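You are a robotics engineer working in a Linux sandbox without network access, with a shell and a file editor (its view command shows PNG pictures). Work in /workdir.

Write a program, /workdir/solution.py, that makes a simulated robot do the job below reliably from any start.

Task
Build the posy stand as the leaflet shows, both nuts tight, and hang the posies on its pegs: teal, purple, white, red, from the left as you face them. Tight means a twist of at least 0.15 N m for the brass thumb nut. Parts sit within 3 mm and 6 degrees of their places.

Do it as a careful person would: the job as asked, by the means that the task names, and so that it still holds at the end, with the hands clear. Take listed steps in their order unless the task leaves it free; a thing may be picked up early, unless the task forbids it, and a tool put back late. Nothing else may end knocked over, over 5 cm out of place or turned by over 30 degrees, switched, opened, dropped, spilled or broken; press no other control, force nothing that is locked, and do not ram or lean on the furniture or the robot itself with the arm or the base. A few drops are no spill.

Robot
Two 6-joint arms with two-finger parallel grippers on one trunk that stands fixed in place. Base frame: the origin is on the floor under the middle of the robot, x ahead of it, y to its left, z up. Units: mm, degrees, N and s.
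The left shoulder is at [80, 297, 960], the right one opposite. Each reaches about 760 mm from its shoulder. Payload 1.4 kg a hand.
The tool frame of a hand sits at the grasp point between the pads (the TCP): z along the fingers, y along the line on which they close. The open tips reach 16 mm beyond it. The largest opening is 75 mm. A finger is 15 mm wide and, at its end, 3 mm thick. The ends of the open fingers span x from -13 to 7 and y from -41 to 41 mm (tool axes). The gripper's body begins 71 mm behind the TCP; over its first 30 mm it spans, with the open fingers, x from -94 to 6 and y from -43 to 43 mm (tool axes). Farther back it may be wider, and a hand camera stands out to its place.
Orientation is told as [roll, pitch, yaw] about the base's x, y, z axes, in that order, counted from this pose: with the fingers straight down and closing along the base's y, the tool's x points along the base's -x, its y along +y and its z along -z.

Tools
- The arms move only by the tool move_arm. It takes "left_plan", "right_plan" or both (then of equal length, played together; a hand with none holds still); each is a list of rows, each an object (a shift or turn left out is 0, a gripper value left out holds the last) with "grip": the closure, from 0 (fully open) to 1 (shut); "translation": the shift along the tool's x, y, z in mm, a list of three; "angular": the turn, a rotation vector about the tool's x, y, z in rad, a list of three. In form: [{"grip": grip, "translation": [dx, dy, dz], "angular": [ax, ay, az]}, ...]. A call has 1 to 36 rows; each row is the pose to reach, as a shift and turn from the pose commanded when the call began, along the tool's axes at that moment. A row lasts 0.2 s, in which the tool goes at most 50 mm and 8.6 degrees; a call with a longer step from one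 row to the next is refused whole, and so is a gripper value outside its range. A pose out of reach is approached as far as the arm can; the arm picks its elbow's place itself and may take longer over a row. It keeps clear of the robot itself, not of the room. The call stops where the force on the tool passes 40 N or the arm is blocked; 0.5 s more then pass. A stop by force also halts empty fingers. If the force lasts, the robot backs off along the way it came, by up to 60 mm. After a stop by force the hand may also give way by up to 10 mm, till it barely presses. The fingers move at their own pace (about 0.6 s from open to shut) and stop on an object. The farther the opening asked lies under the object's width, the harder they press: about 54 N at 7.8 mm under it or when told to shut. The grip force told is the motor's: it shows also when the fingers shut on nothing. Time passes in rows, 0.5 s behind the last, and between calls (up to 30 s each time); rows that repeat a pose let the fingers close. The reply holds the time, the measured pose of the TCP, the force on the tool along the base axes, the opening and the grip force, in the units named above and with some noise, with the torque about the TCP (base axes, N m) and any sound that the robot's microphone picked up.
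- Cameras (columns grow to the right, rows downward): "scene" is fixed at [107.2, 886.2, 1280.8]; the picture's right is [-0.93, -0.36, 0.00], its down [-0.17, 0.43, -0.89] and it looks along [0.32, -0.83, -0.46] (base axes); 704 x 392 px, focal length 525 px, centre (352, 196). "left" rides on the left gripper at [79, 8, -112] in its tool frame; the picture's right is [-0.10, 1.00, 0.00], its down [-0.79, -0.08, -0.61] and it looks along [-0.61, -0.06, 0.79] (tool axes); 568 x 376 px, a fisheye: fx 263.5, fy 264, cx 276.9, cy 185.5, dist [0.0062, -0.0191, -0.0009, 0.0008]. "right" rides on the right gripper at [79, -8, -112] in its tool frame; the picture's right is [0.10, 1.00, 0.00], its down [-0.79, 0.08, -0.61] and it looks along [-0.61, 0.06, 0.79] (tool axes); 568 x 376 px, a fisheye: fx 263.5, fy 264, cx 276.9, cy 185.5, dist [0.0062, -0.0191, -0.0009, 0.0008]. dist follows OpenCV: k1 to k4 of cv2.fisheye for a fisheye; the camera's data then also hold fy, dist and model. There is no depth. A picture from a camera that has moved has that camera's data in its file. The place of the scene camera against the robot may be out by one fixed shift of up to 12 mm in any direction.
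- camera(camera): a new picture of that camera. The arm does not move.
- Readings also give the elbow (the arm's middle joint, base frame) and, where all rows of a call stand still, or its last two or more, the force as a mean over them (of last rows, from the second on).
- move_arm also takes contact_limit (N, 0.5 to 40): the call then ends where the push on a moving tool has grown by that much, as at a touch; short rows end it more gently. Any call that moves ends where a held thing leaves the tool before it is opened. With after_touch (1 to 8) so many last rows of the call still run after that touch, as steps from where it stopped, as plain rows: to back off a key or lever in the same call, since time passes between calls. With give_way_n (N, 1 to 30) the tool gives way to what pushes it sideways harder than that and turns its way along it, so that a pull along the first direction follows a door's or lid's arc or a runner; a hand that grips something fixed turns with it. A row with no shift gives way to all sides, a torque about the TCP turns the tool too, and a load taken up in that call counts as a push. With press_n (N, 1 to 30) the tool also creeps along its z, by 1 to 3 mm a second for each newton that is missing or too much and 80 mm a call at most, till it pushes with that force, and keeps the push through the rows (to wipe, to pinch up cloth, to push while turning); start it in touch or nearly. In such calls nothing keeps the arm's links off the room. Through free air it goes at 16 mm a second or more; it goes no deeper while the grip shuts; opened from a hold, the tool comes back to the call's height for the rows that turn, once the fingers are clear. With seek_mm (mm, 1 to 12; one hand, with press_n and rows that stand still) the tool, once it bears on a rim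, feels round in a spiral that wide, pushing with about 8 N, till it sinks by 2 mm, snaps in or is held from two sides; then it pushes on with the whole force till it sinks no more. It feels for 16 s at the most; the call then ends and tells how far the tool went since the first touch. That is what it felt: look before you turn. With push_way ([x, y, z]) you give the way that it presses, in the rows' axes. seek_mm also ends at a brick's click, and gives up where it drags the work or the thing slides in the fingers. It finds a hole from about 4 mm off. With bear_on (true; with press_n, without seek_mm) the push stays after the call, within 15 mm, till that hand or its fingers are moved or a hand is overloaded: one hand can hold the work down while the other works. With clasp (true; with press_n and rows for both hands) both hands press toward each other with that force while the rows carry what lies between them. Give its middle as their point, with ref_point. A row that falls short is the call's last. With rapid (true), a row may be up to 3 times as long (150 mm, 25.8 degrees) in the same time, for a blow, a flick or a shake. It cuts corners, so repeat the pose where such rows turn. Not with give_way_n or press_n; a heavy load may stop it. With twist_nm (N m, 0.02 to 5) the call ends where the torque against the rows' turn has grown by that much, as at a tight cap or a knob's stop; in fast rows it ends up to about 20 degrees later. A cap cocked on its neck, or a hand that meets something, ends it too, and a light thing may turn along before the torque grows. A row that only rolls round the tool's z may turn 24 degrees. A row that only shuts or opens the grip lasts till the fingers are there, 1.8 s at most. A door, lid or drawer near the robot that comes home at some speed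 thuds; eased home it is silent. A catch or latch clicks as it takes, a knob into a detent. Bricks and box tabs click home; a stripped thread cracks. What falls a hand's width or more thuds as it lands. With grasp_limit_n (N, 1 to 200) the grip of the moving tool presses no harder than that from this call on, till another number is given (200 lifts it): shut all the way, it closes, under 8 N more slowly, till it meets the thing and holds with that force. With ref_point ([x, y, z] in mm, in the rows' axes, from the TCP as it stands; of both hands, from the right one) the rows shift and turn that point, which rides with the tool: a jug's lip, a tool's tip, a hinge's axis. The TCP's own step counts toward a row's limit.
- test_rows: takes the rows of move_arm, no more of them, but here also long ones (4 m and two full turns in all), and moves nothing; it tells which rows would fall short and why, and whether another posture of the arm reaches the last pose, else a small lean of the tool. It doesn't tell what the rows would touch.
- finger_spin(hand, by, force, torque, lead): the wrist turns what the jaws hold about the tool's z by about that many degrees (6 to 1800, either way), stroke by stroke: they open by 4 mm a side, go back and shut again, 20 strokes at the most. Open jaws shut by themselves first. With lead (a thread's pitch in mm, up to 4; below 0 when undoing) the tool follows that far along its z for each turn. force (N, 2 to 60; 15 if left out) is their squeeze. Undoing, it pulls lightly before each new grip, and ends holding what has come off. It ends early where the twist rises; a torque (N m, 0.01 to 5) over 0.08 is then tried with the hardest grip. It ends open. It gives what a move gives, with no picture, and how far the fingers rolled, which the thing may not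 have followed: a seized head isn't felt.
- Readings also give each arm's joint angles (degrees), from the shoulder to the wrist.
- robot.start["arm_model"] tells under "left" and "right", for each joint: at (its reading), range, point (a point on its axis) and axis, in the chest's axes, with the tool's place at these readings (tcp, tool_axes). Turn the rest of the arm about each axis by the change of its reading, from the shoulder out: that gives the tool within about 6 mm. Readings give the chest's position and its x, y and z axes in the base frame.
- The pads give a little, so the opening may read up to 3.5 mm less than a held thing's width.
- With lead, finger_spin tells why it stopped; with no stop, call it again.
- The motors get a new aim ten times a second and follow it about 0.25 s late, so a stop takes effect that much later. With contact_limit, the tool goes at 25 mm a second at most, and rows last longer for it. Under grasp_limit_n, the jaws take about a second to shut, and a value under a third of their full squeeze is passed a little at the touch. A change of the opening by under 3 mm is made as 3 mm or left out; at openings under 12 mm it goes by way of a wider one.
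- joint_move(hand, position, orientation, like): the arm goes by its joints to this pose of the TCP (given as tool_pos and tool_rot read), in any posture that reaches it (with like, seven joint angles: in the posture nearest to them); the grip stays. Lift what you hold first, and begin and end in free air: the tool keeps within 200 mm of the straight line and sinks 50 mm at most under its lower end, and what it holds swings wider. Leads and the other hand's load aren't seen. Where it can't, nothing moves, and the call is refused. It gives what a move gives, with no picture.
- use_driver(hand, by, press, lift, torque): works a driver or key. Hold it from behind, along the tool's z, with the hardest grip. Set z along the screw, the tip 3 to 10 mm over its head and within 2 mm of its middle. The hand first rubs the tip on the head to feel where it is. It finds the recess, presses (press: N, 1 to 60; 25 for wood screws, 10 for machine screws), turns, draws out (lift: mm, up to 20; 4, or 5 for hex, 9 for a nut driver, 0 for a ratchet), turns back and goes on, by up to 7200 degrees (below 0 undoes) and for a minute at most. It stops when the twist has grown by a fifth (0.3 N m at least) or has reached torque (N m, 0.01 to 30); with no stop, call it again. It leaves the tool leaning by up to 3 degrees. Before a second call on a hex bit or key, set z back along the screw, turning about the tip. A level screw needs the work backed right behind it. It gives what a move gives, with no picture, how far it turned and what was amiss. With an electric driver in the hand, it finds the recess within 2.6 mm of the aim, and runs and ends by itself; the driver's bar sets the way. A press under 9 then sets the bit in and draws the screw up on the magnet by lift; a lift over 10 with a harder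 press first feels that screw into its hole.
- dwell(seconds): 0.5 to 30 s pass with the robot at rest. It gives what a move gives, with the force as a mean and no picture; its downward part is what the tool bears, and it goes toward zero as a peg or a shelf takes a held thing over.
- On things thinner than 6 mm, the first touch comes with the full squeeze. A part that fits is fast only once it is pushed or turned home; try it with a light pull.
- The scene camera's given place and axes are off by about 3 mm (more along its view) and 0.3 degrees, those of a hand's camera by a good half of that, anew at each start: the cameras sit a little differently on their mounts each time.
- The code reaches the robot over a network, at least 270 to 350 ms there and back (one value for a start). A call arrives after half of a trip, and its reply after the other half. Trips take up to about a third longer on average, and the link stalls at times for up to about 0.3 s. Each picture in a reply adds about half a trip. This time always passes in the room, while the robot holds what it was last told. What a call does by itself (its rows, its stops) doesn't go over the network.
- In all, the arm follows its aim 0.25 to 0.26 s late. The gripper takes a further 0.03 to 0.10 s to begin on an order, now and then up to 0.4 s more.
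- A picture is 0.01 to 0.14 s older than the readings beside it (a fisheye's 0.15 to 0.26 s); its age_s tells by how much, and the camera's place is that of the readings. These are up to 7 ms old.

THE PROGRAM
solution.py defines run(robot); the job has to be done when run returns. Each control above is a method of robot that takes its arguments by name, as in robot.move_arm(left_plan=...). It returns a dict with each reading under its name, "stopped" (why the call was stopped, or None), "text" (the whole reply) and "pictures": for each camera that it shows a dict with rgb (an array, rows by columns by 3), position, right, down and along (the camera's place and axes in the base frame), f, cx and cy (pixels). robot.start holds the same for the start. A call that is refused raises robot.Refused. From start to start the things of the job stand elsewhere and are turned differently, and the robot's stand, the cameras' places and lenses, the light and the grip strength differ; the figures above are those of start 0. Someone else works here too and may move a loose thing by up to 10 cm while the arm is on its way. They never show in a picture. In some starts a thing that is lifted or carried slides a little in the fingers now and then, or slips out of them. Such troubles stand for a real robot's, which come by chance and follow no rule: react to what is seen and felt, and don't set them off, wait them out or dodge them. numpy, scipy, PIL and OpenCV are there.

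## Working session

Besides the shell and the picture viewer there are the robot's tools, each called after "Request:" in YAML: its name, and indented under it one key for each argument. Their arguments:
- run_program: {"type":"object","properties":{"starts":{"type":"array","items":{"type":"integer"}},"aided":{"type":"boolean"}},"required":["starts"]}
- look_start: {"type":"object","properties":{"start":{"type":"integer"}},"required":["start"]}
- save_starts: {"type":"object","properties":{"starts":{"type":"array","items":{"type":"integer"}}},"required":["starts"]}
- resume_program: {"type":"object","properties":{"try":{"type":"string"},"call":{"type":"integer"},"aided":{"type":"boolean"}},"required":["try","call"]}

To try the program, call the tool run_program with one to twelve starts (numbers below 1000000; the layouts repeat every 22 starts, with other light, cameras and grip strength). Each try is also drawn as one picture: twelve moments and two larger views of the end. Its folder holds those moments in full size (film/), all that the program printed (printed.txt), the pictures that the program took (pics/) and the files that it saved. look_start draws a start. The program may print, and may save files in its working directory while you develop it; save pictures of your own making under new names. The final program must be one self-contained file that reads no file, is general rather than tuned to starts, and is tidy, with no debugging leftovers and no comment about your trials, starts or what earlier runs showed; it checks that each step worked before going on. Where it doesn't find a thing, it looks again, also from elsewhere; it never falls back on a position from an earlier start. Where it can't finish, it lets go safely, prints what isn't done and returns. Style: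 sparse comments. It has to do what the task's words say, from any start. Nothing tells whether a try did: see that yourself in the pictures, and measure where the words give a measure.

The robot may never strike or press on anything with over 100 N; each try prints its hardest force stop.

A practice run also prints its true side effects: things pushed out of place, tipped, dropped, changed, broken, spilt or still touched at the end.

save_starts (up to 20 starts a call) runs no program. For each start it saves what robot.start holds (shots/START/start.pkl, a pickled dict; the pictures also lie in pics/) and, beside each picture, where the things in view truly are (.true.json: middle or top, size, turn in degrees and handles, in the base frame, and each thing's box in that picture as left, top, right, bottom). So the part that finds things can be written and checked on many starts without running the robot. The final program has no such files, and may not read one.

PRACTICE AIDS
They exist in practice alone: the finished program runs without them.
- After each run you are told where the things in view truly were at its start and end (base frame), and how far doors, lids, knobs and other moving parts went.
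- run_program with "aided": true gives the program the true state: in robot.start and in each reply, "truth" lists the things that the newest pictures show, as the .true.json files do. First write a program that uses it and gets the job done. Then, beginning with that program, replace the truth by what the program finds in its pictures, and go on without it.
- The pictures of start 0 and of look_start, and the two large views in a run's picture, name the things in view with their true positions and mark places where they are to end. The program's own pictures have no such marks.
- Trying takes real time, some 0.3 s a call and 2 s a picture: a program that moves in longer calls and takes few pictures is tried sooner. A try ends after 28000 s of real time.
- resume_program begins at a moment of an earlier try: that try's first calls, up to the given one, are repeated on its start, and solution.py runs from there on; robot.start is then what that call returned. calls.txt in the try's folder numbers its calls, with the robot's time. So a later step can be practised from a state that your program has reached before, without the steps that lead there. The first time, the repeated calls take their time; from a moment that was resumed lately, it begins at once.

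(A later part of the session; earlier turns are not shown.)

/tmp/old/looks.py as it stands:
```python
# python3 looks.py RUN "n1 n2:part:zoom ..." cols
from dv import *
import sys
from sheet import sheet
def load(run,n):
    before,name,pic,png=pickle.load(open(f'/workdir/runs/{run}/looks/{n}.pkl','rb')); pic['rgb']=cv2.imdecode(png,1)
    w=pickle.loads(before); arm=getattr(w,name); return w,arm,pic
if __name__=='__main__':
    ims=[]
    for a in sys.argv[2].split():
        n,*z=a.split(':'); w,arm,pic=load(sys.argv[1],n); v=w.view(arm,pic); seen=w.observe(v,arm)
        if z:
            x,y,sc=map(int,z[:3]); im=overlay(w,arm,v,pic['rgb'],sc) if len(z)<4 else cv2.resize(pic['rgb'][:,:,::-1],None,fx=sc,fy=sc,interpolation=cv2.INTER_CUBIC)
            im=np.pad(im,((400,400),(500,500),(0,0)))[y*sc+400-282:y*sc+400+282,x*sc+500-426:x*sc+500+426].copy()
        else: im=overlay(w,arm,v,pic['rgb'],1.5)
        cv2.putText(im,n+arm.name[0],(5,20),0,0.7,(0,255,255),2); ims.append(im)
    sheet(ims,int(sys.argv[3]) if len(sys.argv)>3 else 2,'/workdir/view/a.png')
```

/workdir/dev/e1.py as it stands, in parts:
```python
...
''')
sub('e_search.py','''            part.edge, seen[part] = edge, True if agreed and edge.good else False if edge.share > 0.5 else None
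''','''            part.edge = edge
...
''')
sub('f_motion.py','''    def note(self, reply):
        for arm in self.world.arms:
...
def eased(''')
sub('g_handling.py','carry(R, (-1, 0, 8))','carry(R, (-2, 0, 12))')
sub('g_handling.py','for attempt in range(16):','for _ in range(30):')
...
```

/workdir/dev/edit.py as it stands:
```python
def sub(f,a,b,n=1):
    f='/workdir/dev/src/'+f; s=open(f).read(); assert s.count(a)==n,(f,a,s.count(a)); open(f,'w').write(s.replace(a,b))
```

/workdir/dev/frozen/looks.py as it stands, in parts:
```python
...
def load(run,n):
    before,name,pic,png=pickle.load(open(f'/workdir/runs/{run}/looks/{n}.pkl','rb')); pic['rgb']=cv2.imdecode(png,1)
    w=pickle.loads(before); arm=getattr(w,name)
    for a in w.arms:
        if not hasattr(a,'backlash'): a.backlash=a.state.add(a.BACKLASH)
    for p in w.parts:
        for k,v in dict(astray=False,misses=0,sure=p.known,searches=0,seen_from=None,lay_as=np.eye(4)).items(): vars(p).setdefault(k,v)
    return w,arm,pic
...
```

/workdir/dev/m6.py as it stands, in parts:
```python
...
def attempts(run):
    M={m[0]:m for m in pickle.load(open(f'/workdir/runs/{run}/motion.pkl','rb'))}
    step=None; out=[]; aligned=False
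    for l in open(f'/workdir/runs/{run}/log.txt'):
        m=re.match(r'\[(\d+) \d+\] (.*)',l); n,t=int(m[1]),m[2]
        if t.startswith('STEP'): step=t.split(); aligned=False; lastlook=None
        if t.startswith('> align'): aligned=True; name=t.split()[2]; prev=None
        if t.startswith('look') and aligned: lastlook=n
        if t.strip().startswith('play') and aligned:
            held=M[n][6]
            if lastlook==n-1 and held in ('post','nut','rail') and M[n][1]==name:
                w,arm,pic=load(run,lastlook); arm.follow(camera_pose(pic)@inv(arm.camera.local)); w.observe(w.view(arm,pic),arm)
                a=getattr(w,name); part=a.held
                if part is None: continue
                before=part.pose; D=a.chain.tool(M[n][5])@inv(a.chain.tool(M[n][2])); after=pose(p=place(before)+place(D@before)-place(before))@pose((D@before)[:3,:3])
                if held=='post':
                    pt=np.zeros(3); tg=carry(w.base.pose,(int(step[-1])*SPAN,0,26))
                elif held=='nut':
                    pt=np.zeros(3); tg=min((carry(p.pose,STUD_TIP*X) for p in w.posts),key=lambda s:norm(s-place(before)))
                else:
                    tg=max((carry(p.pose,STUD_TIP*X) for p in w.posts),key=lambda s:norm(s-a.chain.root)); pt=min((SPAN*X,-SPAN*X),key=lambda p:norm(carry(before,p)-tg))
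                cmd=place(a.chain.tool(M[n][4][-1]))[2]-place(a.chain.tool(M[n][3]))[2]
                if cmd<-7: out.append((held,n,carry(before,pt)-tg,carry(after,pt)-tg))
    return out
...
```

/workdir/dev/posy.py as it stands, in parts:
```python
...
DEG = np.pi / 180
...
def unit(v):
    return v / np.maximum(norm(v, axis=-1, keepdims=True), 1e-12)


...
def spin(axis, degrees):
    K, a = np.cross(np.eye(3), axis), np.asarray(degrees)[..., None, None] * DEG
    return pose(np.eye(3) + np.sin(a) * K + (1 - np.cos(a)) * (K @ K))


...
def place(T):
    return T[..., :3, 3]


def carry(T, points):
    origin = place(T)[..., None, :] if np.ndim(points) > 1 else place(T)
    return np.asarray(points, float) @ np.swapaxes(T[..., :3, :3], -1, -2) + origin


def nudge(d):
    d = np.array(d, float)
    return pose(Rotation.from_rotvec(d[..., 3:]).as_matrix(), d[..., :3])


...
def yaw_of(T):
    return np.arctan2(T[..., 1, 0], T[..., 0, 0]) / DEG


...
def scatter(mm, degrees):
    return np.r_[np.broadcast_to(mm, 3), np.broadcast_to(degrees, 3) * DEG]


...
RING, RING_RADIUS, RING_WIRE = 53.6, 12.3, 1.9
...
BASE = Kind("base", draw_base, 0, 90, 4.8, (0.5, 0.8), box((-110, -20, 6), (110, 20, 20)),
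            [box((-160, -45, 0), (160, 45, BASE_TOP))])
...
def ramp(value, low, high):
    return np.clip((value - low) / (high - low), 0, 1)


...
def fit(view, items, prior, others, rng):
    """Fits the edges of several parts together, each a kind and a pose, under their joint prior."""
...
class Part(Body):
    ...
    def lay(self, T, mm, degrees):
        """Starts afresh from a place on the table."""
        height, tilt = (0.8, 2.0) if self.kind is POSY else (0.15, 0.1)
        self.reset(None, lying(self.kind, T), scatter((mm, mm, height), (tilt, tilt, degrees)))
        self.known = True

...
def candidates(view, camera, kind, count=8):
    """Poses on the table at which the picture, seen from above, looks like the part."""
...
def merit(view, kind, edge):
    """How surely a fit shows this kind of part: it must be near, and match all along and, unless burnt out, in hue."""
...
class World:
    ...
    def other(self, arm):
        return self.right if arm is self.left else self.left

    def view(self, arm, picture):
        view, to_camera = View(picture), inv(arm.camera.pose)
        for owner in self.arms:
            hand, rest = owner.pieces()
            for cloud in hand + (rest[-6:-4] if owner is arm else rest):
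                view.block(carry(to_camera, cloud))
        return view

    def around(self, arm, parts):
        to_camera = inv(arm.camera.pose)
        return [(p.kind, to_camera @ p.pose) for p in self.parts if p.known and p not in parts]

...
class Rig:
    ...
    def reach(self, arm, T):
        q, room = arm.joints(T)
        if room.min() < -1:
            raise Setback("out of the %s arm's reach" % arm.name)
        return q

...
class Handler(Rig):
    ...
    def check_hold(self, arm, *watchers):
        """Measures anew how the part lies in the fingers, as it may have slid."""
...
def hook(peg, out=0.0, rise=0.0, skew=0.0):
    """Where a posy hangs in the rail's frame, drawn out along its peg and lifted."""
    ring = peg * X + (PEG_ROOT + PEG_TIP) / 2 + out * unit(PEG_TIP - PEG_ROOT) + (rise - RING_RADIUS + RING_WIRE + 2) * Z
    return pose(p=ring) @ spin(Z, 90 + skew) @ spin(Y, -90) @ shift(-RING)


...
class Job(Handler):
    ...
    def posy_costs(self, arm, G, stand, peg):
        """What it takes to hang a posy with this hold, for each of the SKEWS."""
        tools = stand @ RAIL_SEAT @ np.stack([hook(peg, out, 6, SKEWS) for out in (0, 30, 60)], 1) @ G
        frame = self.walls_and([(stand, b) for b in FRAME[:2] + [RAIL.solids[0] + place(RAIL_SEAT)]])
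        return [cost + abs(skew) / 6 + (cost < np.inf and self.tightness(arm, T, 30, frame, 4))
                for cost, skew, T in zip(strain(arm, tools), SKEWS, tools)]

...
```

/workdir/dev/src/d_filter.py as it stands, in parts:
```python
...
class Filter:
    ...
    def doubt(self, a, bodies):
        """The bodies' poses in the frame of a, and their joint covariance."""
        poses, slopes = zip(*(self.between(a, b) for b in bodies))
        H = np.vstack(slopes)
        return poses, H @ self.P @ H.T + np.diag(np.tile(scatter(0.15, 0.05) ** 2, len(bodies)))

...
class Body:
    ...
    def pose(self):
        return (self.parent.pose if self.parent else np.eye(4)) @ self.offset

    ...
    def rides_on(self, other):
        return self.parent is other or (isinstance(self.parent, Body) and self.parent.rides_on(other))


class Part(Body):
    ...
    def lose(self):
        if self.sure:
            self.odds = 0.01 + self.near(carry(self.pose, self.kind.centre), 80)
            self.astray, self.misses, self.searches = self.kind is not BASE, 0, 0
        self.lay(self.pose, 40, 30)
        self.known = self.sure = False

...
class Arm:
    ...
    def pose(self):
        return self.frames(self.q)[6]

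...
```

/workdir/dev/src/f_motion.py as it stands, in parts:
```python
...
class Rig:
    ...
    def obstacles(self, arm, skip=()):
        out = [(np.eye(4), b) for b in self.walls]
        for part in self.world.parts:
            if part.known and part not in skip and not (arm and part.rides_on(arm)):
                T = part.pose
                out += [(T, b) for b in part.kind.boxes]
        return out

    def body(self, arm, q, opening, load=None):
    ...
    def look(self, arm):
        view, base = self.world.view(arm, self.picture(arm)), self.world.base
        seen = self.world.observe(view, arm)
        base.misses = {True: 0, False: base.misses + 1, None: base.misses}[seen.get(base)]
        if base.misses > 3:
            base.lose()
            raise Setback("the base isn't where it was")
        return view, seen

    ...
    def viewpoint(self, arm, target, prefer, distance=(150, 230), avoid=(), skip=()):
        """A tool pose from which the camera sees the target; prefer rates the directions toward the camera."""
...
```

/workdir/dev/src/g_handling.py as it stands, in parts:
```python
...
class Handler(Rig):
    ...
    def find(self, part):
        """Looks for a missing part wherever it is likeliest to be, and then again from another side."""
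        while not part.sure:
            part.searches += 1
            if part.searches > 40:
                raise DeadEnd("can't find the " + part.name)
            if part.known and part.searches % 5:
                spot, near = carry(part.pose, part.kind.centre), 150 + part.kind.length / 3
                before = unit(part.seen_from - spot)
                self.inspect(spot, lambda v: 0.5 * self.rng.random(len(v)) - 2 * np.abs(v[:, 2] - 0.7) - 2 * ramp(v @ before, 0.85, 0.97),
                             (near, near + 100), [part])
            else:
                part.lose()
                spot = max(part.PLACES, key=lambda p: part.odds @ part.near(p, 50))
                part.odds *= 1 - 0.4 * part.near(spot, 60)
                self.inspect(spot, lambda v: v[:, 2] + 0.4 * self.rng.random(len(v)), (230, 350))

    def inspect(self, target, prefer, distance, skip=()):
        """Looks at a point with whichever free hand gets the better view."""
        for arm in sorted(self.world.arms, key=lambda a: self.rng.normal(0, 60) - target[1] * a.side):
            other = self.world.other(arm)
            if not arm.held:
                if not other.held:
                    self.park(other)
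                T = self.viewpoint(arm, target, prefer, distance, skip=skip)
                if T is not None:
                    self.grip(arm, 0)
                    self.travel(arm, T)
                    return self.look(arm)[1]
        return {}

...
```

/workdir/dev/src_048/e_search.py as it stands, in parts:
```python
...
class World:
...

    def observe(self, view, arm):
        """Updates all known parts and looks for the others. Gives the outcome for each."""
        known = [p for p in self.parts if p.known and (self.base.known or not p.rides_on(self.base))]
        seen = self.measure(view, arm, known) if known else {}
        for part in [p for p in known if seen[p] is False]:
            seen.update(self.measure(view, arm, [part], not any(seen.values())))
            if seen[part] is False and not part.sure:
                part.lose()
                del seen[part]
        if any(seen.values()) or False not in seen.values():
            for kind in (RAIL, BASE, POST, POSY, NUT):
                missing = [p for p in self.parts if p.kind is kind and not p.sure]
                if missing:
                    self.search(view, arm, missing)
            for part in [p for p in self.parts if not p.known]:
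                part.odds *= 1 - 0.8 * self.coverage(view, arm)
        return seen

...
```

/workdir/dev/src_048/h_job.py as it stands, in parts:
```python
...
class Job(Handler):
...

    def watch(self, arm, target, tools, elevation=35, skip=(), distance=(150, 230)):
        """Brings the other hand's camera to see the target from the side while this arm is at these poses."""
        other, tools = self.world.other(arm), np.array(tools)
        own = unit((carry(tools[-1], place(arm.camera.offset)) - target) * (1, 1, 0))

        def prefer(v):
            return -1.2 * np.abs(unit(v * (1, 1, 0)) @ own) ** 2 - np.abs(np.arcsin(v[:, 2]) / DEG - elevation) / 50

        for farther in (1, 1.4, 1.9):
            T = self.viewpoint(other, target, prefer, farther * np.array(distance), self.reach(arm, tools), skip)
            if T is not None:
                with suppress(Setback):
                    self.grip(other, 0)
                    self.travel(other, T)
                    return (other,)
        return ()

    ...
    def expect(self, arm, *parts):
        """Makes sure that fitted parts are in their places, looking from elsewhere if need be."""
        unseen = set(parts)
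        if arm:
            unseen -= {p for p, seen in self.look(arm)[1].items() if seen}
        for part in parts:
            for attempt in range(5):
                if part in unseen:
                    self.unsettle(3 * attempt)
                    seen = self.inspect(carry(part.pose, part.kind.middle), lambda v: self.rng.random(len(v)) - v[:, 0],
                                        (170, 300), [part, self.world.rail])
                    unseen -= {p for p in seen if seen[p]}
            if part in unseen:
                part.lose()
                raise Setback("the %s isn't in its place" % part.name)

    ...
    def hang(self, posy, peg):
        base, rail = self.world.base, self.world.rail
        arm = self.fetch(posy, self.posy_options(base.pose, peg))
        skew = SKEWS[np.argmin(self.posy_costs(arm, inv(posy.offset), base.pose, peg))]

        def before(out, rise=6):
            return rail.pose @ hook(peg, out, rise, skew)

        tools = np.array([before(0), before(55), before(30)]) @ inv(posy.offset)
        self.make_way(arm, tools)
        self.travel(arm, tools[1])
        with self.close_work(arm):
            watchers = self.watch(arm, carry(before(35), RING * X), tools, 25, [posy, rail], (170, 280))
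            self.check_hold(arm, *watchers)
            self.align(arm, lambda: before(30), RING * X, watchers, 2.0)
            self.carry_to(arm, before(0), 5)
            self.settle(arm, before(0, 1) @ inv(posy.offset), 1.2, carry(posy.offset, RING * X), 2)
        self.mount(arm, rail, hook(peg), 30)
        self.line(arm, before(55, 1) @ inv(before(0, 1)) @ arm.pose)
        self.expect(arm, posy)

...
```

```bash
cd /workdir/dev; export OMP_NUM_THREADS=1 OPENBLAS_NUM_THREADS=1
cat > m1.py <<'E'
import glob,re,collections
H=collections.Counter()
for run in sorted(glob.glob('/workdir/runs/04[25]_start*'))+sorted(glob.glob('/workdir/runs/035_start*')):
    planted=0; rail=False; miss=0; worst=(0,0)
    for l in open(run+'/log.txt'):
        if '> expect' in l and l.strip().endswith(' post') and len(l.split())==6: planted+=1
        if 'STEP start_nut' in l: rail=True
        if ' look ' in l:
            names=['base']+(['post'] if planted>=2 else [])+(['rail'] if rail else [])
            r=[m[1] for m in re.findall(r'(\w+)([+!])',l) if m[0] in names]
            if '+' in r: miss=0
            elif '!' in r: miss+=1; worst=max(worst,(miss,l.split()[0]))
    print(run[-12:],worst,end=' | ')
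E
python3 m1.py
cat > rl.py <<'E'
from looks import *
import time,copy
run=sys.argv[1]
for n in sys.argv[2].split():
    w,arm,pic=load(run,n); v=w.view(arm,pic); base=w.base
    if base.known: base.lose()
    last=base.pose; frame=[p for p in [base,w.rail]+w.posts if p is base or p.rides_on(base)]
    tr=[(t['centre'],t['yaw']) for t in json.load(open(f'/workdir/runs/{run}/looks/{n}.json')) if 'stand base' in t['name']]
    print(n,arm.name,'eye',place(arm.camera.pose).round(),'true',tr)
    rng=np.random.default_rng(0)
    for k,T in enumerate([last,*(last@nudge(rng.normal(0,1,(3,6))*scatter((30,30,0),(0,0,8)))),*candidates(v,arm.camera.pose,BASE,3)]):
        t=time.time(); base.lay(T@spin(Z,180*(T[:,0]@last[:,0]<0)),25,7)
        poses,prior=w.state.doubt(arm.camera,frame)
        edges=fit(v,[(p.kind,U) for p,U in zip(frame,poses)],prior,[a for a in w.around(arm,frame) if 0],w.rng)
        if not edges[0]: continue
        P=arm.camera.pose@edges[0].pose; ee=[e for e in edges if e]
        tot=sum(e.weight.sum()*e.match for e in ee)/sum(e.weight.sum() for e in ee)
        if tot>0.5: print('    ',k,place(P).round(),round(yaw_of(P)),f'tot {tot:.2f}',[e and f'{e.match:.2f}/{e.firm:.2f}/{e.share:.2f}/{merit(v,p.kind,e):.2f}' for p,e in zip(frame,edges)],f'{time.time()-t:.1f}s')
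E
python3 rl.py 045_start269 "852 860 863 866 869 874 879 883 888 892 896 901 906 911 916 920 925 928 932 935 939 943"
```

```text
042_start240 (0, 0) | 042_start241 (1, '[45') | 042_start242 (1, '[41') | 042_start243 (0, 0) | 042_start244 (0, 0) | 042_start245 (0, 0) | 042_start246 (1, '[402') | 042_start247 (3, '[224') | 042_start248 (1, '[35') | 042_start249 (0, 0) | 042_start250 (0, 0) | 042_start251 (0, 0) | 045_start252 (0, 0) | 045_start253 (0, 0) | 045_start254 (2, '[327') | 045_start255 (1, '[45') | 045_start256 (1, '[49') | 045_start257 (1, '[87') | 045_start258 (1, '[48') | 045_start259 (1, '[47') | 045_start260 (1, '[88') | 045_start261 (0, 0) | 045_start266 (0, 0) | 045_start269 (28, '[849') | 035_start220 (2, '[85') | 035_start221 (1, '[43') | 035_start224 (1, '[88') | 035_start226 (2, '[42') | 035_start229 (1, '[98') | 035_start233 (1, '[772') | 035_start234 (0, 0) | 035_start235 (1, '[529') | 035_start236 (1, '[42') | 035_start237 (2, '[735') | 852 right eye [ 201. -247.  898.] true [([444.0, 36.0, 753.0], -99.0)]
     0 [446.  32. 741.] -99 tot 0.88 ['0.83/0.52/0.78/0.69', None, '0.94/0.85/0.27/0.27', '0.94/0.89/0.46/0.46'] 0.2s
     1 [446.  32. 741.] -99 tot 0.64 ['0.82/0.55/0.78/0.69', None, '0.87/0.72/0.27/0.27', '0.02/0.01/0.38/0.02'] 0.1s
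     2 [441.  20. 742.] -98 tot 0.54 ['0.45/0.11/0.78/0.45', None, '1.00/1.00/0.27/0.27', '0.42/0.36/0.32/0.32'] 0.1s
     3 [446.  32. 741.] -99 tot 0.86 ['0.81/0.51/0.78/0.69', None, '0.89/0.77/0.27/0.27', '0.94/0.90/0.46/0.46'] 0.1s
     4 [446.  32. 741.] -99 tot 0.81 ['0.72/0.49/0.78/0.69', None, '0.93/0.84/0.27/0.27', '0.94/0.90/0.46/0.46'] 0.2s
860 right eye [ 300. -105.  860.] true [([444.0, 36.0, 753.0], -99.0)]
     0 [446.  37. 740.] -99 tot 0.71 ['0.77/0.26/0.46/0.46', '0.11/0.19/0.07/0.00', '1.00/1.00/0.09/0.00', '0.63/0.44/0.08/0.00'] 0.2s
     1 [438.  20. 742.] -99 tot 0.53 ['0.53/0.11/0.45/0.45', '0.12/0.19/0.05/0.00', '0.82/0.87/0.09/0.00', None] 0.2s
     3 [448.  38. 738.] -99 tot 0.81 ['0.92/0.61/0.47/0.47', '0.13/0.16/0.09/0.00', '1.00/1.00/0.10/0.00', '0.74/0.67/0.08/0.00'] 0.1s
     4 [449.  43. 738.] -99 tot 0.69 ['0.91/0.57/0.47/0.47', '0.18/0.21/0.10/0.00', '1.00/1.00/0.10/0.00', '0.00/0.02/0.14/0.00'] 0.1s
863 right eye [293. -51. 891.] true [([444.0, 36.0, 753.0], -99.0)]
     0 [436. -30. 739.] -99 tot 0.61 ['0.88/0.46/0.35/0.35', '0.16/0.19/0.06/0.00', '0.28/0.23/0.25/0.25', None] 0.1s
     1 [437. -30. 739.] -99 tot 0.62 ['0.88/0.46/0.35/0.35', '0.22/0.23/0.06/0.00', '0.30/0.27/0.24/0.24', None] 0.1s
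     3 [444.  56. 742.] -99 tot 0.51 ['0.66/0.18/0.34/0.34', '0.06/0.15/0.05/0.00', None, '0.21/0.26/0.18/0.00'] 0.1s
     4 [450.  56. 739.] -99 tot 0.63 ['0.91/0.48/0.36/0.36', '0.18/0.20/0.09/0.00', None, '0.09/0.11/0.20/0.00'] 0.1s
866 right eye [ 337. -102.  966.] true [([444.0, 36.0, 753.0], -99.0)]
     0 [446.  32. 742.] -99 tot 0.63 ['0.79/0.34/0.63/0.63', '0.46/0.12/0.58/0.46', '0.59/0.59/0.62/0.52', None] 0.1s
     1 [446.  33. 742.] -99 tot 0.60 ['0.77/0.34/0.65/0.65', '0.46/0.12/0.58/0.46', '0.49/0.49/0.62/0.49', None] 0.1s
     3 [446.  32. 741.] -99 tot 0.59 ['0.82/0.56/0.62/0.62', '0.44/0.11/0.57/0.36', '0.43/0.35/0.61/-0.32', None] 0.2s
     4 [446.  32. 742.] -99 tot 0.65 ['0.80/0.47/0.62/0.62', '0.45/0.11/0.59/0.45', '0.62/0.60/0.63/0.21', None] 0.2s
869 right eye [ 335. -164.  955.] true [([444.0, 36.0, 753.0], -99.0)]
     3 [447.  33. 739.] -99 tot 0.75 ['0.80/0.46/0.55/0.55', '0.15/0.05/0.08/0.00', None, '0.79/0.23/0.54/0.54'] 0.2s
     6 [447.  32. 740.] -99 tot 0.78 ['0.80/0.46/0.55/0.55', '0.27/0.09/0.08/0.00', None, '0.83/0.23/0.54/0.54'] 0.2s
874 left eye [330. 106. 967.] true [([444.0, 36.0, 753.0], -99.0)]
     0 [443.  25. 740.] -99 tot 0.68 ['0.74/0.36/0.52/0.52', None, None, '0.17/0.18/0.08/0.00'] 0.2s
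     1 [445.  35. 740.] -99 tot 0.65 ['0.76/0.42/0.54/0.54', None, None, '0.21/0.19/0.17/0.17'] 0.2s
     3 [445.  35. 740.] -99 tot 0.64 ['0.74/0.39/0.51/0.51', None, None, '0.29/0.23/0.19/0.19'] 0.2s
     4 [439.   0. 740.] -99 tot 0.62 ['0.75/0.59/0.50/0.50', None, '0.16/0.20/0.17/-13.46', None] 0.2s
879 right eye [ 355. -193.  938.] true [([444.0, 36.0, 753.0], -99.0)]
     3 [446.  35. 739.] -99 tot 0.94 ['1.00/1.00/0.23/-0.04', None, None, '0.91/0.79/0.41/0.41'] 0.2s
     5 [563. 113. 740.] -130 tot 0.54 ['0.60/0.02/0.42/0.25', None, None, '0.29/0.42/0.14/0.00'] 0.1s
883 right eye [282. -52. 951.] true [([444.0, 36.0, 753.0], -99.0)]
     3 [445.  35. 740.] -99 tot 0.71 ['0.78/0.37/0.43/0.43', '0.22/0.16/0.22/0.22', None, '0.99/0.95/0.33/0.33'] 0.2s
     4 [445.  34. 740.] -99 tot 0.71 ['0.78/0.37/0.43/0.43', '0.22/0.18/0.23/0.22', None, '0.99/0.95/0.33/0.33'] 0.1s
     6 [434. -34. 740.] -99 tot 0.57 ['0.78/0.45/0.41/0.41', '0.13/0.12/0.21/0.13', '0.44/0.38/0.20/-0.98', None] 0.1s
888 left eye [ 389.  245. 1013.] true [([444.0, 36.0, 753.0], -99.0)]
     0 [444.  32. 741.] -99 tot 0.62 ['0.64/0.41/0.52/0.49', '0.19/0.17/0.25/0.19', '0.83/0.32/0.65/0.65', None] 0.1s
     3 [445.  32. 740.] -99 tot 0.67 ['0.68/0.40/0.52/0.47', '0.27/0.15/0.25/0.25', '0.88/0.49/0.57/0.57', None] 0.1s
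     6 [445.  33. 740.] -99 tot 0.68 ['0.68/0.39/0.52/0.47', '0.31/0.17/0.25/0.25', '0.89/0.49/0.57/0.57', None] 0.1s
892 right eye [ 310. -235.  970.] true [([444.0, 36.0, 753.0], -99.0)]
     3 [445.  35. 740.] -99 tot 0.97 ['1.00/1.00/0.34/0.17', None, None, '0.92/0.86/0.29/0.29'] 0.1s
896 left eye [281. 134. 944.] true [([444.0, 36.0, 753.0], -99.0)]
     1 [447.  35. 740.] -99 tot 0.75 ['0.95/0.68/0.50/0.39', '0.12/0.18/0.08/0.00', '0.51/0.45/0.30/0.30', None] 0.1s
     3 [446.  35. 740.] -99 tot 0.77 ['0.83/0.39/0.49/0.35', '0.25/0.30/0.08/0.00', '0.75/0.47/0.30/0.30', None] 0.1s
     4 [446.  35. 740.] -99 tot 0.75 ['0.78/0.36/0.49/0.37', '0.25/0.30/0.08/0.00', '0.82/0.59/0.30/0.30', None] 0.1s
901 right eye [249. -73. 953.] true [([444.0, 36.0, 753.0], -99.0)]
     0 [444.  35. 740.] -99 tot 0.74 ['0.74/0.34/0.60/0.60', None, None, None] 0.1s
     1 [444.  35. 740.] -99 tot 0.78 ['0.78/0.34/0.60/0.60', None, None, None] 0.1s
     3 [444.  35. 740.] -99 tot 0.75 ['0.75/0.34/0.60/0.60', None, None, None] 0.1s
     4 [444.  35. 740.] -99 tot 0.74 ['0.74/0.34/0.60/0.60', None, None, None] 0.1s
     5 [442.  18. 740.] -99 tot 0.75 ['0.75/0.34/0.62/0.62', None, None, None] 0.1s
906 left eye [305. 196. 953.] true [([444.0, 36.0, 753.0], -99.0)]
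     0 [443.  35. 742.] -99 tot 0.73 ['0.77/0.35/0.44/-0.15', '0.49/0.26/0.46/0.46', '0.96/0.88/0.50/0.50', None] 0.1s
     1 [444.  35. 742.] -99 tot 0.61 ['0.77/0.35/0.44/-0.17', '0.48/0.30/0.46/0.46', '0.52/0.31/0.50/0.45', None] 0.1s
     3 [442.  35. 743.] -99 tot 0.81 ['0.75/0.34/0.44/-0.12', '0.77/0.55/0.47/0.47', '0.96/0.88/0.49/0.49', None] 0.1s
     4 [812. 111. 739.] -4 tot 0.51 ['0.50/0.06/0.68/0.36', None, '0.71/0.66/0.43/0.43', '0.00/0.21/0.13/0.00'] 0.1s
     5 [442.  36. 743.] -99 tot 0.83 ['0.77/0.35/0.44/-0.10', '0.80/0.35/0.48/0.48', '0.96/0.88/0.49/0.49', None] 0.1s
911 right eye [ 294. -134.  977.] true [([444.0, 36.0, 753.0], -99.0)]
     3 [444.  34. 742.] -99 tot 0.83 ['0.83/0.36/0.50/0.50', '0.82/0.07/0.47/0.25', None, '0.85/0.10/0.59/0.45'] 0.1s
     4 [444.  34. 742.] -99 tot 0.83 ['0.83/0.46/0.50/0.50', '0.77/0.07/0.45/0.24', None, '0.87/0.10/0.59/0.45'] 0.1s
916 right eye [ 380. -235. 1008.] true [([444.0, 36.0, 753.0], -99.0)]
     3 [446.  51. 741.] -99 tot 0.66 ['0.90/0.31/0.15/0.04', '0.40/0.30/0.21/-0.21', None, '0.74/0.63/0.28/0.28'] 0.1s
920 right eye [ 336. -184.  977.] true [([444.0, 36.0, 753.0], -99.0)]
     3 [448.  33. 739.] -100 tot 0.61 ['0.79/0.54/0.38/0.27', '0.04/0.01/0.34/-0.17', None, '0.82/0.24/0.58/0.56'] 0.1s
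925 left eye [335. 222. 980.] true [([444.0, 36.0, 753.0], -99.0)]
     0 [443.  32. 740.] -99 tot 0.67 ['0.54/0.32/0.57/0.54', None, '1.00/1.00/0.32/0.32', None] 0.1s
     3 [443.  32. 740.] -99 tot 0.64 ['0.51/0.31/0.57/0.51', None, '1.00/1.00/0.32/0.32', None] 0.1s
     4 [443.  33. 741.] -99 tot 0.65 ['0.52/0.32/0.57/0.52', None, '1.00/1.00/0.32/0.32', None] 0.1s
928 left eye [416. 248. 901.] true [([444.0, 36.0, 753.0], -99.0)]
932 right eye [ 359. -259.  946.] true [([444.0, 36.0, 753.0], -99.0)]
935 right eye [211. -82. 951.] true [([444.0, 36.0, 753.0], -99.0)]
     0 [444.  34. 740.] -99 tot 0.79 ['0.86/0.47/0.71/0.71', '0.58/0.22/0.18/0.18', '0.71/0.52/0.56/0.56', '0.88/0.77/0.26/0.26'] 0.2s
     3 [444.  34. 740.] -99 tot 0.78 ['0.80/0.43/0.72/0.72', '0.66/0.40/0.18/0.18', '0.72/0.54/0.57/0.55', '0.93/0.86/0.26/0.26'] 0.2s
     4 [443.  34. 741.] -99 tot 0.78 ['0.75/0.43/0.72/0.72', '0.92/0.86/0.22/-2.58', '0.71/0.54/0.57/0.55', '0.96/0.91/0.26/0.26'] 0.2s
939 left eye [285. 407. 956.] true [([444.0, 36.0, 753.0], -99.0)]
943 left eye [389. 323. 975.] true [([444.0, 36.0, 753.0], -99.0)]
```

```bash
cd /workdir/dev; export OMP_NUM_THREADS=1 OPENBLAS_NUM_THREADS=1
python3 - <<'E'
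from edit import sub
sub('e_search.py','''    def observe(self, view, arm):
        """Updates all known parts and looks for the others. Gives the outcome for each."""
''','''    def frame(self):
        """The base and the wooden parts that are built on it."""
        return [self.base] + [p for p in [self.rail] + self.posts if p.rides_on(self.base)]

    def relocate(self, view, arm):
        """Looks round its last place for the base together with what is built on it."""
        base, frame, last = self.base, self.frame(), self.base.pose
        guesses = last @ nudge(self.rng.normal(0, 1, (8, 6)) * scatter((30, 30, 0), (0, 0, 8)))
        for T in [*guesses, *candidates(view, arm.camera.pose, BASE, 3)]:
            base.lay(T @ spin(Z, 180 * (T[:, 0] @ last[:, 0] < 0)), 25, 7)
            poses, prior = self.state.doubt(arm.camera, frame)
            edges = fit(view, [(p.kind, U) for p, U in zip(frame, poses)], prior, [], self.rng)
            shown = [e for e in edges if e and e.share > 0.25]
            if len(shown) > 1 and shown[0] is edges[0] and all(e.match > 0.75 and e.firm > 0.3 for e in shown):
                base.lay(arm.camera.pose @ edges[0].pose, 5, 2)
                base.sure = True
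                return
        base.lay(last, 40, 30)
        base.known = False

    def observe(self, view, arm):
        """Updates all known parts and looks for the others. Gives the outcome for each."""
        if not self.base.known and len(self.frame()) > 1:
            self.relocate(view, arm)
''')
sub('f_motion.py','''        base.misses = {True: 0, False: base.misses + 1, None: base.misses}[seen.get(base)]
''','''        outcomes = [seen.get(part) for part in self.world.frame()]
        base.misses = 0 if True in outcomes else base.misses + (False in outcomes)
''')
sub('f_motion.py','''        out = [(np.eye(4), b) for b in self.walls]
        for part in self.world.parts:
            if part.known and part not in skip and not (arm and part.rides_on(arm)):
                T = part.pose
                out += [(T, b) for b in part.kind.boxes]
        return out
''','''        out, base = [(np.eye(4), b) for b in self.walls], self.world.base
        for part in self.world.parts:
            if part.known and part not in skip and not (arm and part.rides_on(arm)):
                T, doubt = part.pose, 30 * (part.rides_on(base) and not base.known)
                out += [(T, b + [[-doubt], [doubt]]) for b in part.kind.boxes]
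        return out
''')
sub('g_handling.py','''                self.inspect(spot, lambda v: 0.5 * self.rng.random(len(v)) - 2 * np.abs(v[:, 2] - 0.7) - 2 * ramp(v @ before, 0.85, 0.97),
                             (near, near + 100), [part])
''','''                self.inspect(spot, lambda v: -2 * np.abs(v[:, 2] - 0.7) - 2 * ramp(v @ before, 0.85, 0.97),
                             (near, near + 100), [part])
''')
sub('g_handling.py','''                self.inspect(spot, lambda v: v[:, 2] + 0.4 * self.rng.random(len(v)), (230, 350))
''','''                if part.kind is BASE:
                    self.inspect(spot, lambda v: -2 * np.abs(v[:, 2] - 0.5), (300, 420), self.world.parts)
                else:
                    self.inspect(spot, lambda v: v[:, 2], (230, 350))
''')
sub('g_handling.py','''                T = self.viewpoint(arm, target, prefer, distance, skip=skip)
''','''                T = self.viewpoint(arm, target, lambda v: prefer(v) + 0.5 * self.rng.random(len(v)), distance, skip=skip)
''')
sub('h_job.py','''lambda v: self.rng.random(len(v)) - v[:, 0],
''','''lambda v: 0.5 * self.rng.random(len(v)) - v[:, 0],
''')
E
python3 build.py
cat > m2.py <<'E'
import glob,re
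for run in sorted(glob.glob('/workdir/runs/04[25]_start*'))+sorted(glob.glob('/workdir/runs/035_start*')):
    L=open(run+'/log.txt').read().split('\n'); out=[]; name=None; rounds=None
    for l in L:
        if 'STEP' in l: name=l.split()[4] if 'hang' in l else None; rounds=None
        if name and '> align' in l: rounds=''
        if rounds is not None:
            if ' look ' in l: rounds+=('+' if name+'+' in l else '!' if name+'!' in l else '.')
            if ' play ' in l and rounds[-1:]!=' ': rounds+=' '
            if '> expect' in l: out.append(rounds.strip()); rounds=None
    print(run[-12:],out)
E
python3 m2.py
```

```text
042_start240 ['.+', '.+', '.!.+', '.+']
042_start241 ['.+ .+', '.+', '.+', '.+']
042_start242 ['.!.!.! .+', '.+', '.+', '.+']
042_start243 ['.+', '.+', '.+', '.+']
042_start244 []
042_start245 ['.+', '.+', '.+', '.+']
042_start246 ['.+', '.+', '.+', '.+']
042_start247 []
042_start248 ['.+', '.+', '.+', '.+']
042_start249 ['.!.+ .....+', '.+', '.+', '.+']
042_start250 []
042_start251 ['.+', '.+', '.+', '.+']
045_start252 ['.!.!.! .!.!.! .!.!.!', '.+ .+', '.+', '.+']
045_start253 ['.+', '.+', '.+', '.+']
045_start254 ['.+', '.+', '.+', '.+']
045_start255 ['.+', '.+', '.+', '.+']
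045_start256 ['.+', '.+', '.+', '.+']
045_start257 ['.+', '.!.!.+', '.+', '.+']
045_start258 ['.+', '.+', '.+', '.+']
045_start259 ['.+', '.+', '.+', '.+ .+']
045_start260 ['.+ .!.+ .!.!.!', '.+', '.+', '.+']
045_start261 []
045_start266 ['.!.+', '.+', '.+', '.+']
045_start269 ['.+', '.+', '.!.!.! .!.!.! .!.!.!']
035_start220 ['.+ .+']
035_start221 []
035_start224 ['.!.!.! .!.!.+', '.!.+', '.!.!.! .!.!.! .!.!.!', '.!.+']
035_start226 ['.+', '.+', '.+', '.+']
035_start229 []
035_start233 ['.+', '.+', '.!.+', '.+']
035_start234 ['.+ .+', '.+', '.+', '.+']
035_start235 ['.+', '.+', '.+', '.!.+']
035_start236 ['.+', '.+', '.!.!.! .!.!.! .+', '.+']
035_start237 ['.+', '.+', '.+', '.!.+ .!.+']
```

```bash
cd /workdir/dev; export OMP_NUM_THREADS=1 OPENBLAS_NUM_THREADS=1; for r in 045_start252 045_start260 035_start236 035_start224; do echo $r; grep -h "look.*\(teal\|white\)!" /workdir/runs/$r/log.txt | grep -v "base" | cut -c1-140| tail -12 | awk 'NR%4==1'; done
```

```text
045_start252
045_start260
035_start236
[759 2177] look left rail+0.83/0.46 post+0.97/0.95 teal+0.82/0.71 purple+0.80/0.72 white!0.53/0.53 red!0.56/0.55 nut+0.66/0.48 nut+0.85/0.76
[768 2185] look left rail+0.87/0.64 post+0.96/0.94 teal+0.89/0.75 purple+0.90/0.78 white!0.58/0.57 red!0.54/0.54 nut+0.66/0.48 nut+0.85/0.77
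035_start224
[688 2090] look left rail+0.78/0.27 post+0.86/0.87 purple+0.87/0.85 white!0.53/0.36 red+0.85/0.83 nut+0.84/0.75 0.3s
[697 2098] look left rail+0.87/0.43 post+0.81/0.81 purple+0.88/0.88 white!0.52/0.36 red+0.80/0.82 nut+0.87/0.78 0.5s
[706 2106] look left rail+0.84/0.33 post+0.78/0.79 purple+0.83/0.81 white!0.50/0.35 red+0.63/0.69 nut+0.83/0.72 0.5s
```

```bash
cd /workdir/dev; export OMP_NUM_THREADS=1 OPENBLAS_NUM_THREADS=1; for r in 045_start252 045_start260; do echo $r; grep -h "look.*\(teal\)!" /workdir/runs/$r/log.txt | cut -c1-170| tail -9 | awk 'NR%3==1'; done; cat lk.py
```

```text
045_start252
[742 2160] look left base+1.00/1.00 rail+0.93/0.85 post+1.00/1.00 post+0.85/0.82 teal!0.50/0.40 nut+0.68/0.61 nut+0.98/0.94 0.4s
[749 2168] look left base+0.90/0.82 rail+0.89/0.76 post+0.99/0.97 post+0.87/0.87 teal!0.42/0.35 nut!0.55/0.49 nut+0.99/0.96 0.6s
[756 2177] look left base+0.88/0.79 rail+0.91/0.77 post+0.99/0.97 post+0.95/0.93 teal!0.51/0.41 nut!0.59/0.53 nut+0.99/0.95 0.6s
045_start260
[670 1930] look left base+1.00/1.00 rail+0.98/0.96 post+1.00/1.00 post+0.94/0.90 teal!0.38/0.39 nut+0.89/0.88 nut+1.00/1.00 0.4s
[683 1950] look left base+1.00/1.00 rail+0.95/0.93 post+1.00/1.00 post+0.86/0.82 teal!0.48/0.27 nut+0.91/0.90 nut+1.00/1.00 0.2s
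[762 2205] look right base+0.95/0.88 rail+0.75/0.61 post+0.95/0.85 teal!0.46/0.56 purple+0.69/0.72 white+0.94/0.91 nut+0.99/0.97 nut+0.86/0.84 0.5s
# python3 lk.py "RUN/n[:x:y:zoom[:raw]] ..." cols [scale]
from looks import *
ims=[]; s0=float(sys.argv[3]) if len(sys.argv)>3 else 1.5
for a in sys.argv[1].split():
    rn,*z=a.split(':'); run,n=rn.split('/'); run=[r.split('/')[-1] for r in glob.glob('/workdir/runs/*'+run)][-1]
    w,arm,pic=load(run,n); v=w.view(arm,pic); seen=w.observe(v,arm)
    W,Hh=int(568*s0),int(376*s0)
    if len(z)>1:
        x,y,sc=map(int,z[:3]); im=overlay(w,arm,v,pic['rgb'],sc) if len(z)<4 else cv2.resize(pic['rgb'][:,:,::-1],None,fx=sc,fy=sc,interpolation=cv2.INTER_CUBIC)
        im=np.pad(im,((500,500),(500,500),(0,0)))[y*sc+500-Hh//2:y*sc+500-Hh//2+Hh,x*sc+500-W//2:x*sc+500-W//2+W].copy()
    elif z: im=cv2.resize(np.uint8(np.clip({'r':pic['rgb'],'b':v.rgb,'w':np.dstack([v.wood*255]*3)}[z[0]],0,255))[:,:,::-1],(W,Hh),interpolation=cv2.INTER_CUBIC)
    else: im=overlay(w,arm,v,pic['rgb'],s0)
    cv2.putText(im,rn+arm.name[0],(5,20),0,0.6,(0,255,255),2); ims.append(im)
sheet(ims,int(sys.argv[2]),'/workdir/view/a.png')
```

```bash
cd /workdir/dev; export OMP_NUM_THREADS=1 OPENBLAS_NUM_THREADS=1; python3 lk.py "045_start252/742 045_start260/683 035_start236/759 035_start224/688" 2 1.5
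```

```text
(no output)
```

View /workdir/view/a.png

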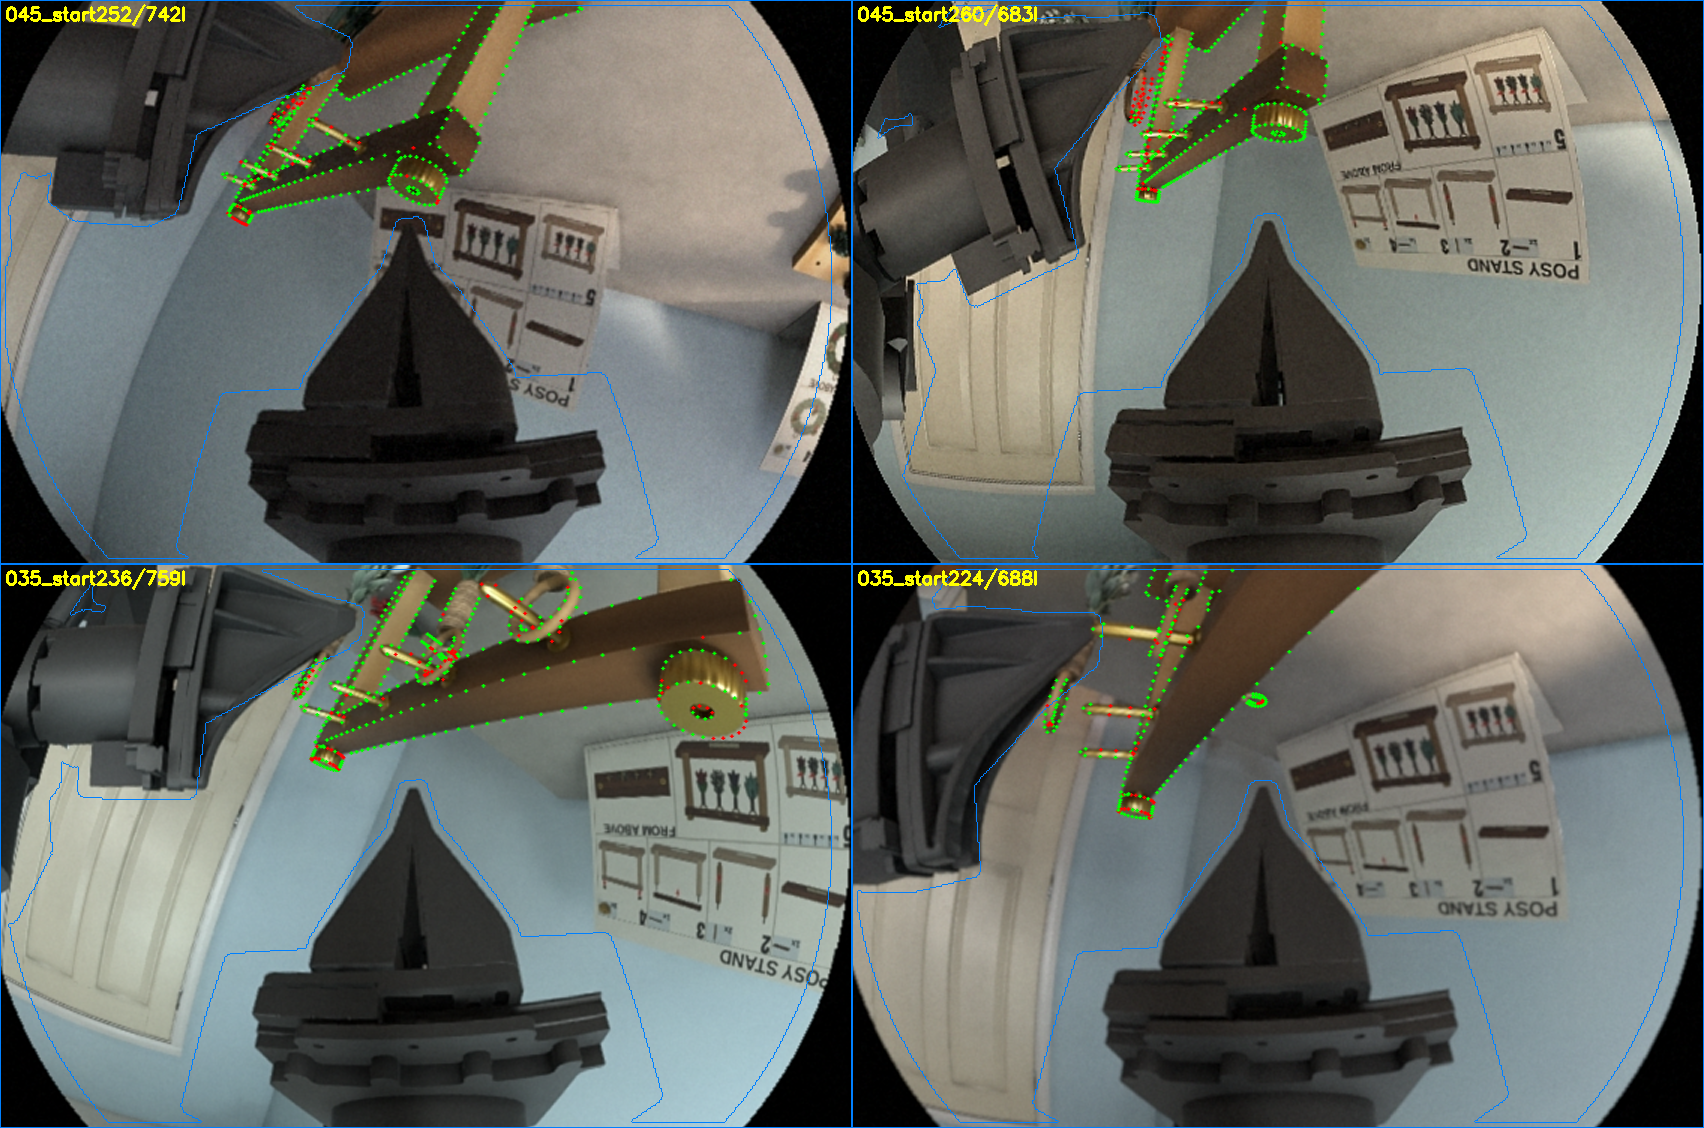

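```bash
cd /workdir/dev; export OMP_NUM_THREADS=1 OPENBLAS_NUM_THREADS=1
cat > w1.py <<'E'
from looks import *
import re
for run in ['045_start252','045_start260','045_start257','045_start255','042_start242']:
    L=open(f'/workdir/runs/{run}/log.txt').read().split('\n')
    st=sorted(glob.glob(f'/workdir/runs/{run}/state_*.pkl'))[0]; job=pickle.load(open(sorted(glob.glob(f'/workdir/runs/{run}/state_*.pkl'),key=lambda s:int(re.findall(r'\d+',s)[-1]))[-1],'rb'))[1]
    for i,l in enumerate(L):
        if '> watch' in l and l.strip().endswith(' 25'):
            n=next(x for x in L[i:] if ' look ' in x)[1:].split()[0]
            w,arm,pic=load(run,n); job.world=w; posy_=arm.held; peg=PEGS[COLOURS.index(posy_.name)]; rail=w.rail; other=w.other(arm)
            skew=SKEWS[np.argmin(job.posy_costs(arm,inv(posy_.offset),w.base.pose,peg))]
            before=lambda out:rail.pose@hook(peg,out,6,skew)
            tools=np.array([before(0),before(55),before(30)])@inv(posy_.offset); target=carry(before(35),RING*X)
            own=unit((carry(tools[-1],place(arm.camera.offset))-target)*(1,1,0)); out=[]
            for k,slant in ((1.2,0),(1.2,.3),(3,.3),(3,.5)):
                prefer=lambda v:-k*np.abs((unit(v*(1,1,0))@own)**2-slant)-np.abs(np.arcsin(v[:,2])/DEG-25)/50
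                T=job.viewpoint(other,target,prefer,(170,280),job.reach(arm,tools),[posy_,rail])
                if T is None: out.append(None); continue
                e=carry(T,place(other.camera.offset))-target; v=unit(e)
                out.append(f'{v@before(30)[:3,2]:+.2f} el{np.arcsin(v[2])/DEG:3.0f} d{norm(e):.0f}')
            print(run[-3:],posy_.name,arm.name,out)
E
python3 w1.py
```

```text
252 teal right ['+0.15 el 23 d225', '-0.36 el 23 d188', '-0.50 el 28 d176', '-0.61 el 28 d198']
252 purple right ['+0.14 el 23 d235', '-0.46 el 21 d192', '-0.44 el 25 d211', '-0.56 el 25 d220']
252 white right ['-0.02 el 30 d216', '-0.48 el 24 d189', '-0.47 el 20 d188', '-0.68 el 24 d181']
252 red left ['+0.00 el 26 d207', '+0.53 el 24 d240', '+0.60 el 16 d264', '+0.57 el 27 d252']
260 teal right ['+0.01 el 24 d216', '-0.41 el 21 d187', '+0.55 el 19 d252', '+0.63 el 22 d279']
260 purple right ['-0.24 el 24 d178', '-0.44 el 36 d199', '-0.46 el 25 d178', '-0.58 el 21 d190']
260 white right ['-0.12 el 25 d220', '-0.47 el 21 d184', '+0.54 el 27 d246', '-0.45 el 46 d195']
260 red left ['+0.09 el 22 d207', '-0.40 el 27 d212', '-0.49 el 21 d243', '-0.52 el 33 d199']
257 teal left ['-0.13 el 28 d210', '+0.60 el 22 d275', '+0.57 el 21 d263', '+0.49 el 31 d274']
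257 purple right ['+0.11 el 24 d248', '-0.41 el 25 d189', '-0.48 el 22 d253', '-0.61 el 29 d253']
257 white right ['-0.13 el 20 d176', '-0.50 el 23 d208', '-0.46 el 23 d226', '-0.61 el 23 d191']
257 red left ['+0.04 el 24 d189', '+0.35 el 26 d244', '-0.50 el  9 d174', '+0.61 el 13 d270']
255 teal right ['+0.15 el 26 d197', '+0.33 el 25 d214', '+0.52 el 27 d267', '+0.61 el 25 d269']
255 purple right ['+0.07 el 24 d215', '+0.52 el 28 d248', '+0.47 el 33 d265', '+0.60 el 27 d273']
255 white right ['-0.02 el 28 d198', '-0.38 el 34 d187', '-0.37 el 27 d209', '+0.58 el 22 d245']
255 red right ['-0.07 el 26 d210', '-0.40 el 25 d198', '+0.49 el 24 d236', '-0.64 el  9 d203']
242 teal right ['+0.15 el 21 d211', '-0.29 el 23 d192', '-0.44 el 31 d173', '-0.45 el 37 d187']
242 purple right ['+0.11 el 24 d257', '-0.46 el 21 d174', '+0.55 el 22 d243', '-0.56 el 22 d268']
242 white right ['+0.27 el 25 d204', '-0.42 el 26 d201', '-0.44 el 30 d193', '-0.57 el 14 d209']
242 red left ['+0.12 el 27 d234', '-0.41 el 25 d198', '-0.47 el 22 d198', '-0.49 el 39 d211']
```

```bash
cd /workdir/dev; export OMP_NUM_THREADS=1 OPENBLAS_NUM_THREADS=1
python3 - <<'E'
from edit import sub
sub('h_job.py','''skip=(), distance=(150, 230)):
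        """Brings''','''skip=(), distance=(150, 230), slant=0.0):
        """Brings''')
sub('h_job.py','''            return -1.2 * np.abs(unit(v * (1, 1, 0)) @ own) ** 2 - np.abs(np.arcsin(v[:, 2]) / DEG - elevation) / 50
''','''            overlap = (unit(v * (1, 1, 0)) @ own) ** 2
            return -1.4 * np.abs(overlap - slant) - np.abs(np.arcsin(v[:, 2]) / DEG - elevation) / 50
''')
sub('h_job.py','''            watchers = self.watch(arm, carry(before(35), RING * X), tools, 25, [posy, rail], (170, 280))
            self.check_hold(arm, *watchers)
''','''            for elevation in (25, 50):
                watchers = self.watch(arm, carry(before(35), RING * X), tools, elevation, [posy, rail], (170, 280), 0.3)
                if self.check_hold(arm, *watchers):
                    break
''')
E
python3 build.py
python3 - <<'E'
from looks import *
import time
for n in "852 860 863 866 869 874 879 883 888 892 896 901 906 911 916 920 925 935".split():
    w,arm,pic=load('045_start269',n); v=w.view(arm,pic); t=time.time(); seen=w.observe(v,arm)
    print(n,w.base.known,w.base.sure,place(w.base.pose).round(),round(yaw_of(w.base.pose)),{p.name:s for p,s in seen.items() if s is not None},round(time.time()-t,1))
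E
cat t10.py | head -50; (timeout 3000 python3 t10.py "range(22)" > t10.out 2>&1 &)
```

```text
852 True True [445.  32. 740.] -99 {'base': True, 'post': True} 1.6
from fake import *
import traceback
def dbg(k):
    t0=time.process_time(); seed=int((sys.argv+[0])[2]); j=Fake(k,k+seed,3*bool(seed)); w=j.world; n=0
    for i in range(40):
        try:
            j.empty_hands(); j.n=0
            step=j.next_step()
            if j.complete: break
            step[0](*step[1:])
        except Setback as e:
            tb=traceback.extract_tb(e.__traceback__); fr=e.__traceback__
            while fr.tb_next: fr=fr.tb_next
            L=fr.tb_frame.f_locals; print(k,e,[f.name for f in tb][1:],j.events[-3:])
            if 'goal' in L:
                arm=L['arm']; o=w.other(arm); b=L['best'].path
                print('  from',short(arm.pose),'to',short(arm.frames(L['goal'])[6]),'other',short(o.pose),'ends',L['ends'],'most',L['best'].lack)
                print('  best',j.clearance(arm,b,None,L['load'])[::4].round(),'alone',j.clearance(arm,b,None,L['load'],None,True)[::4].round())
            else: print('  ',L['part'].name,place(L['part'].pose),'base',short(w.base.pose@spin(Y,180)),[(round(c,1),a.name) for c,a,G in L['options'][::36]])
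            cv2.imwrite(f'/workdir/view/f{k}.png',top(j,j.reserved,str(k))); n+=1
            if n>1: break
    print(k,f'{j.t:.0f}s cpu {time.process_time()-t0:.0f}',' '.join(j.events),j.hits,flush=True)
def short(T): return str(np.r_[place(T),Rotation.from_matrix((T@spin(Y,180))[:3,:3]).as_euler('xyz',degrees=True)].round())
if __name__=='__main__':
    from multiprocessing import Pool
    with Pool(2) as P: P.map(dbg,eval(sys.argv[1]),1)Traceback (most recent call last):
  File "<stdin>", line 4, in <module>
  File "/workdir/dev/posy.py", line 1003, in observe
    part.odds *= 1 - 0.8 * self.coverage(view, arm)
ValueError: operands could not be broadcast together with shapes (493,) (551,) (493,) 
```

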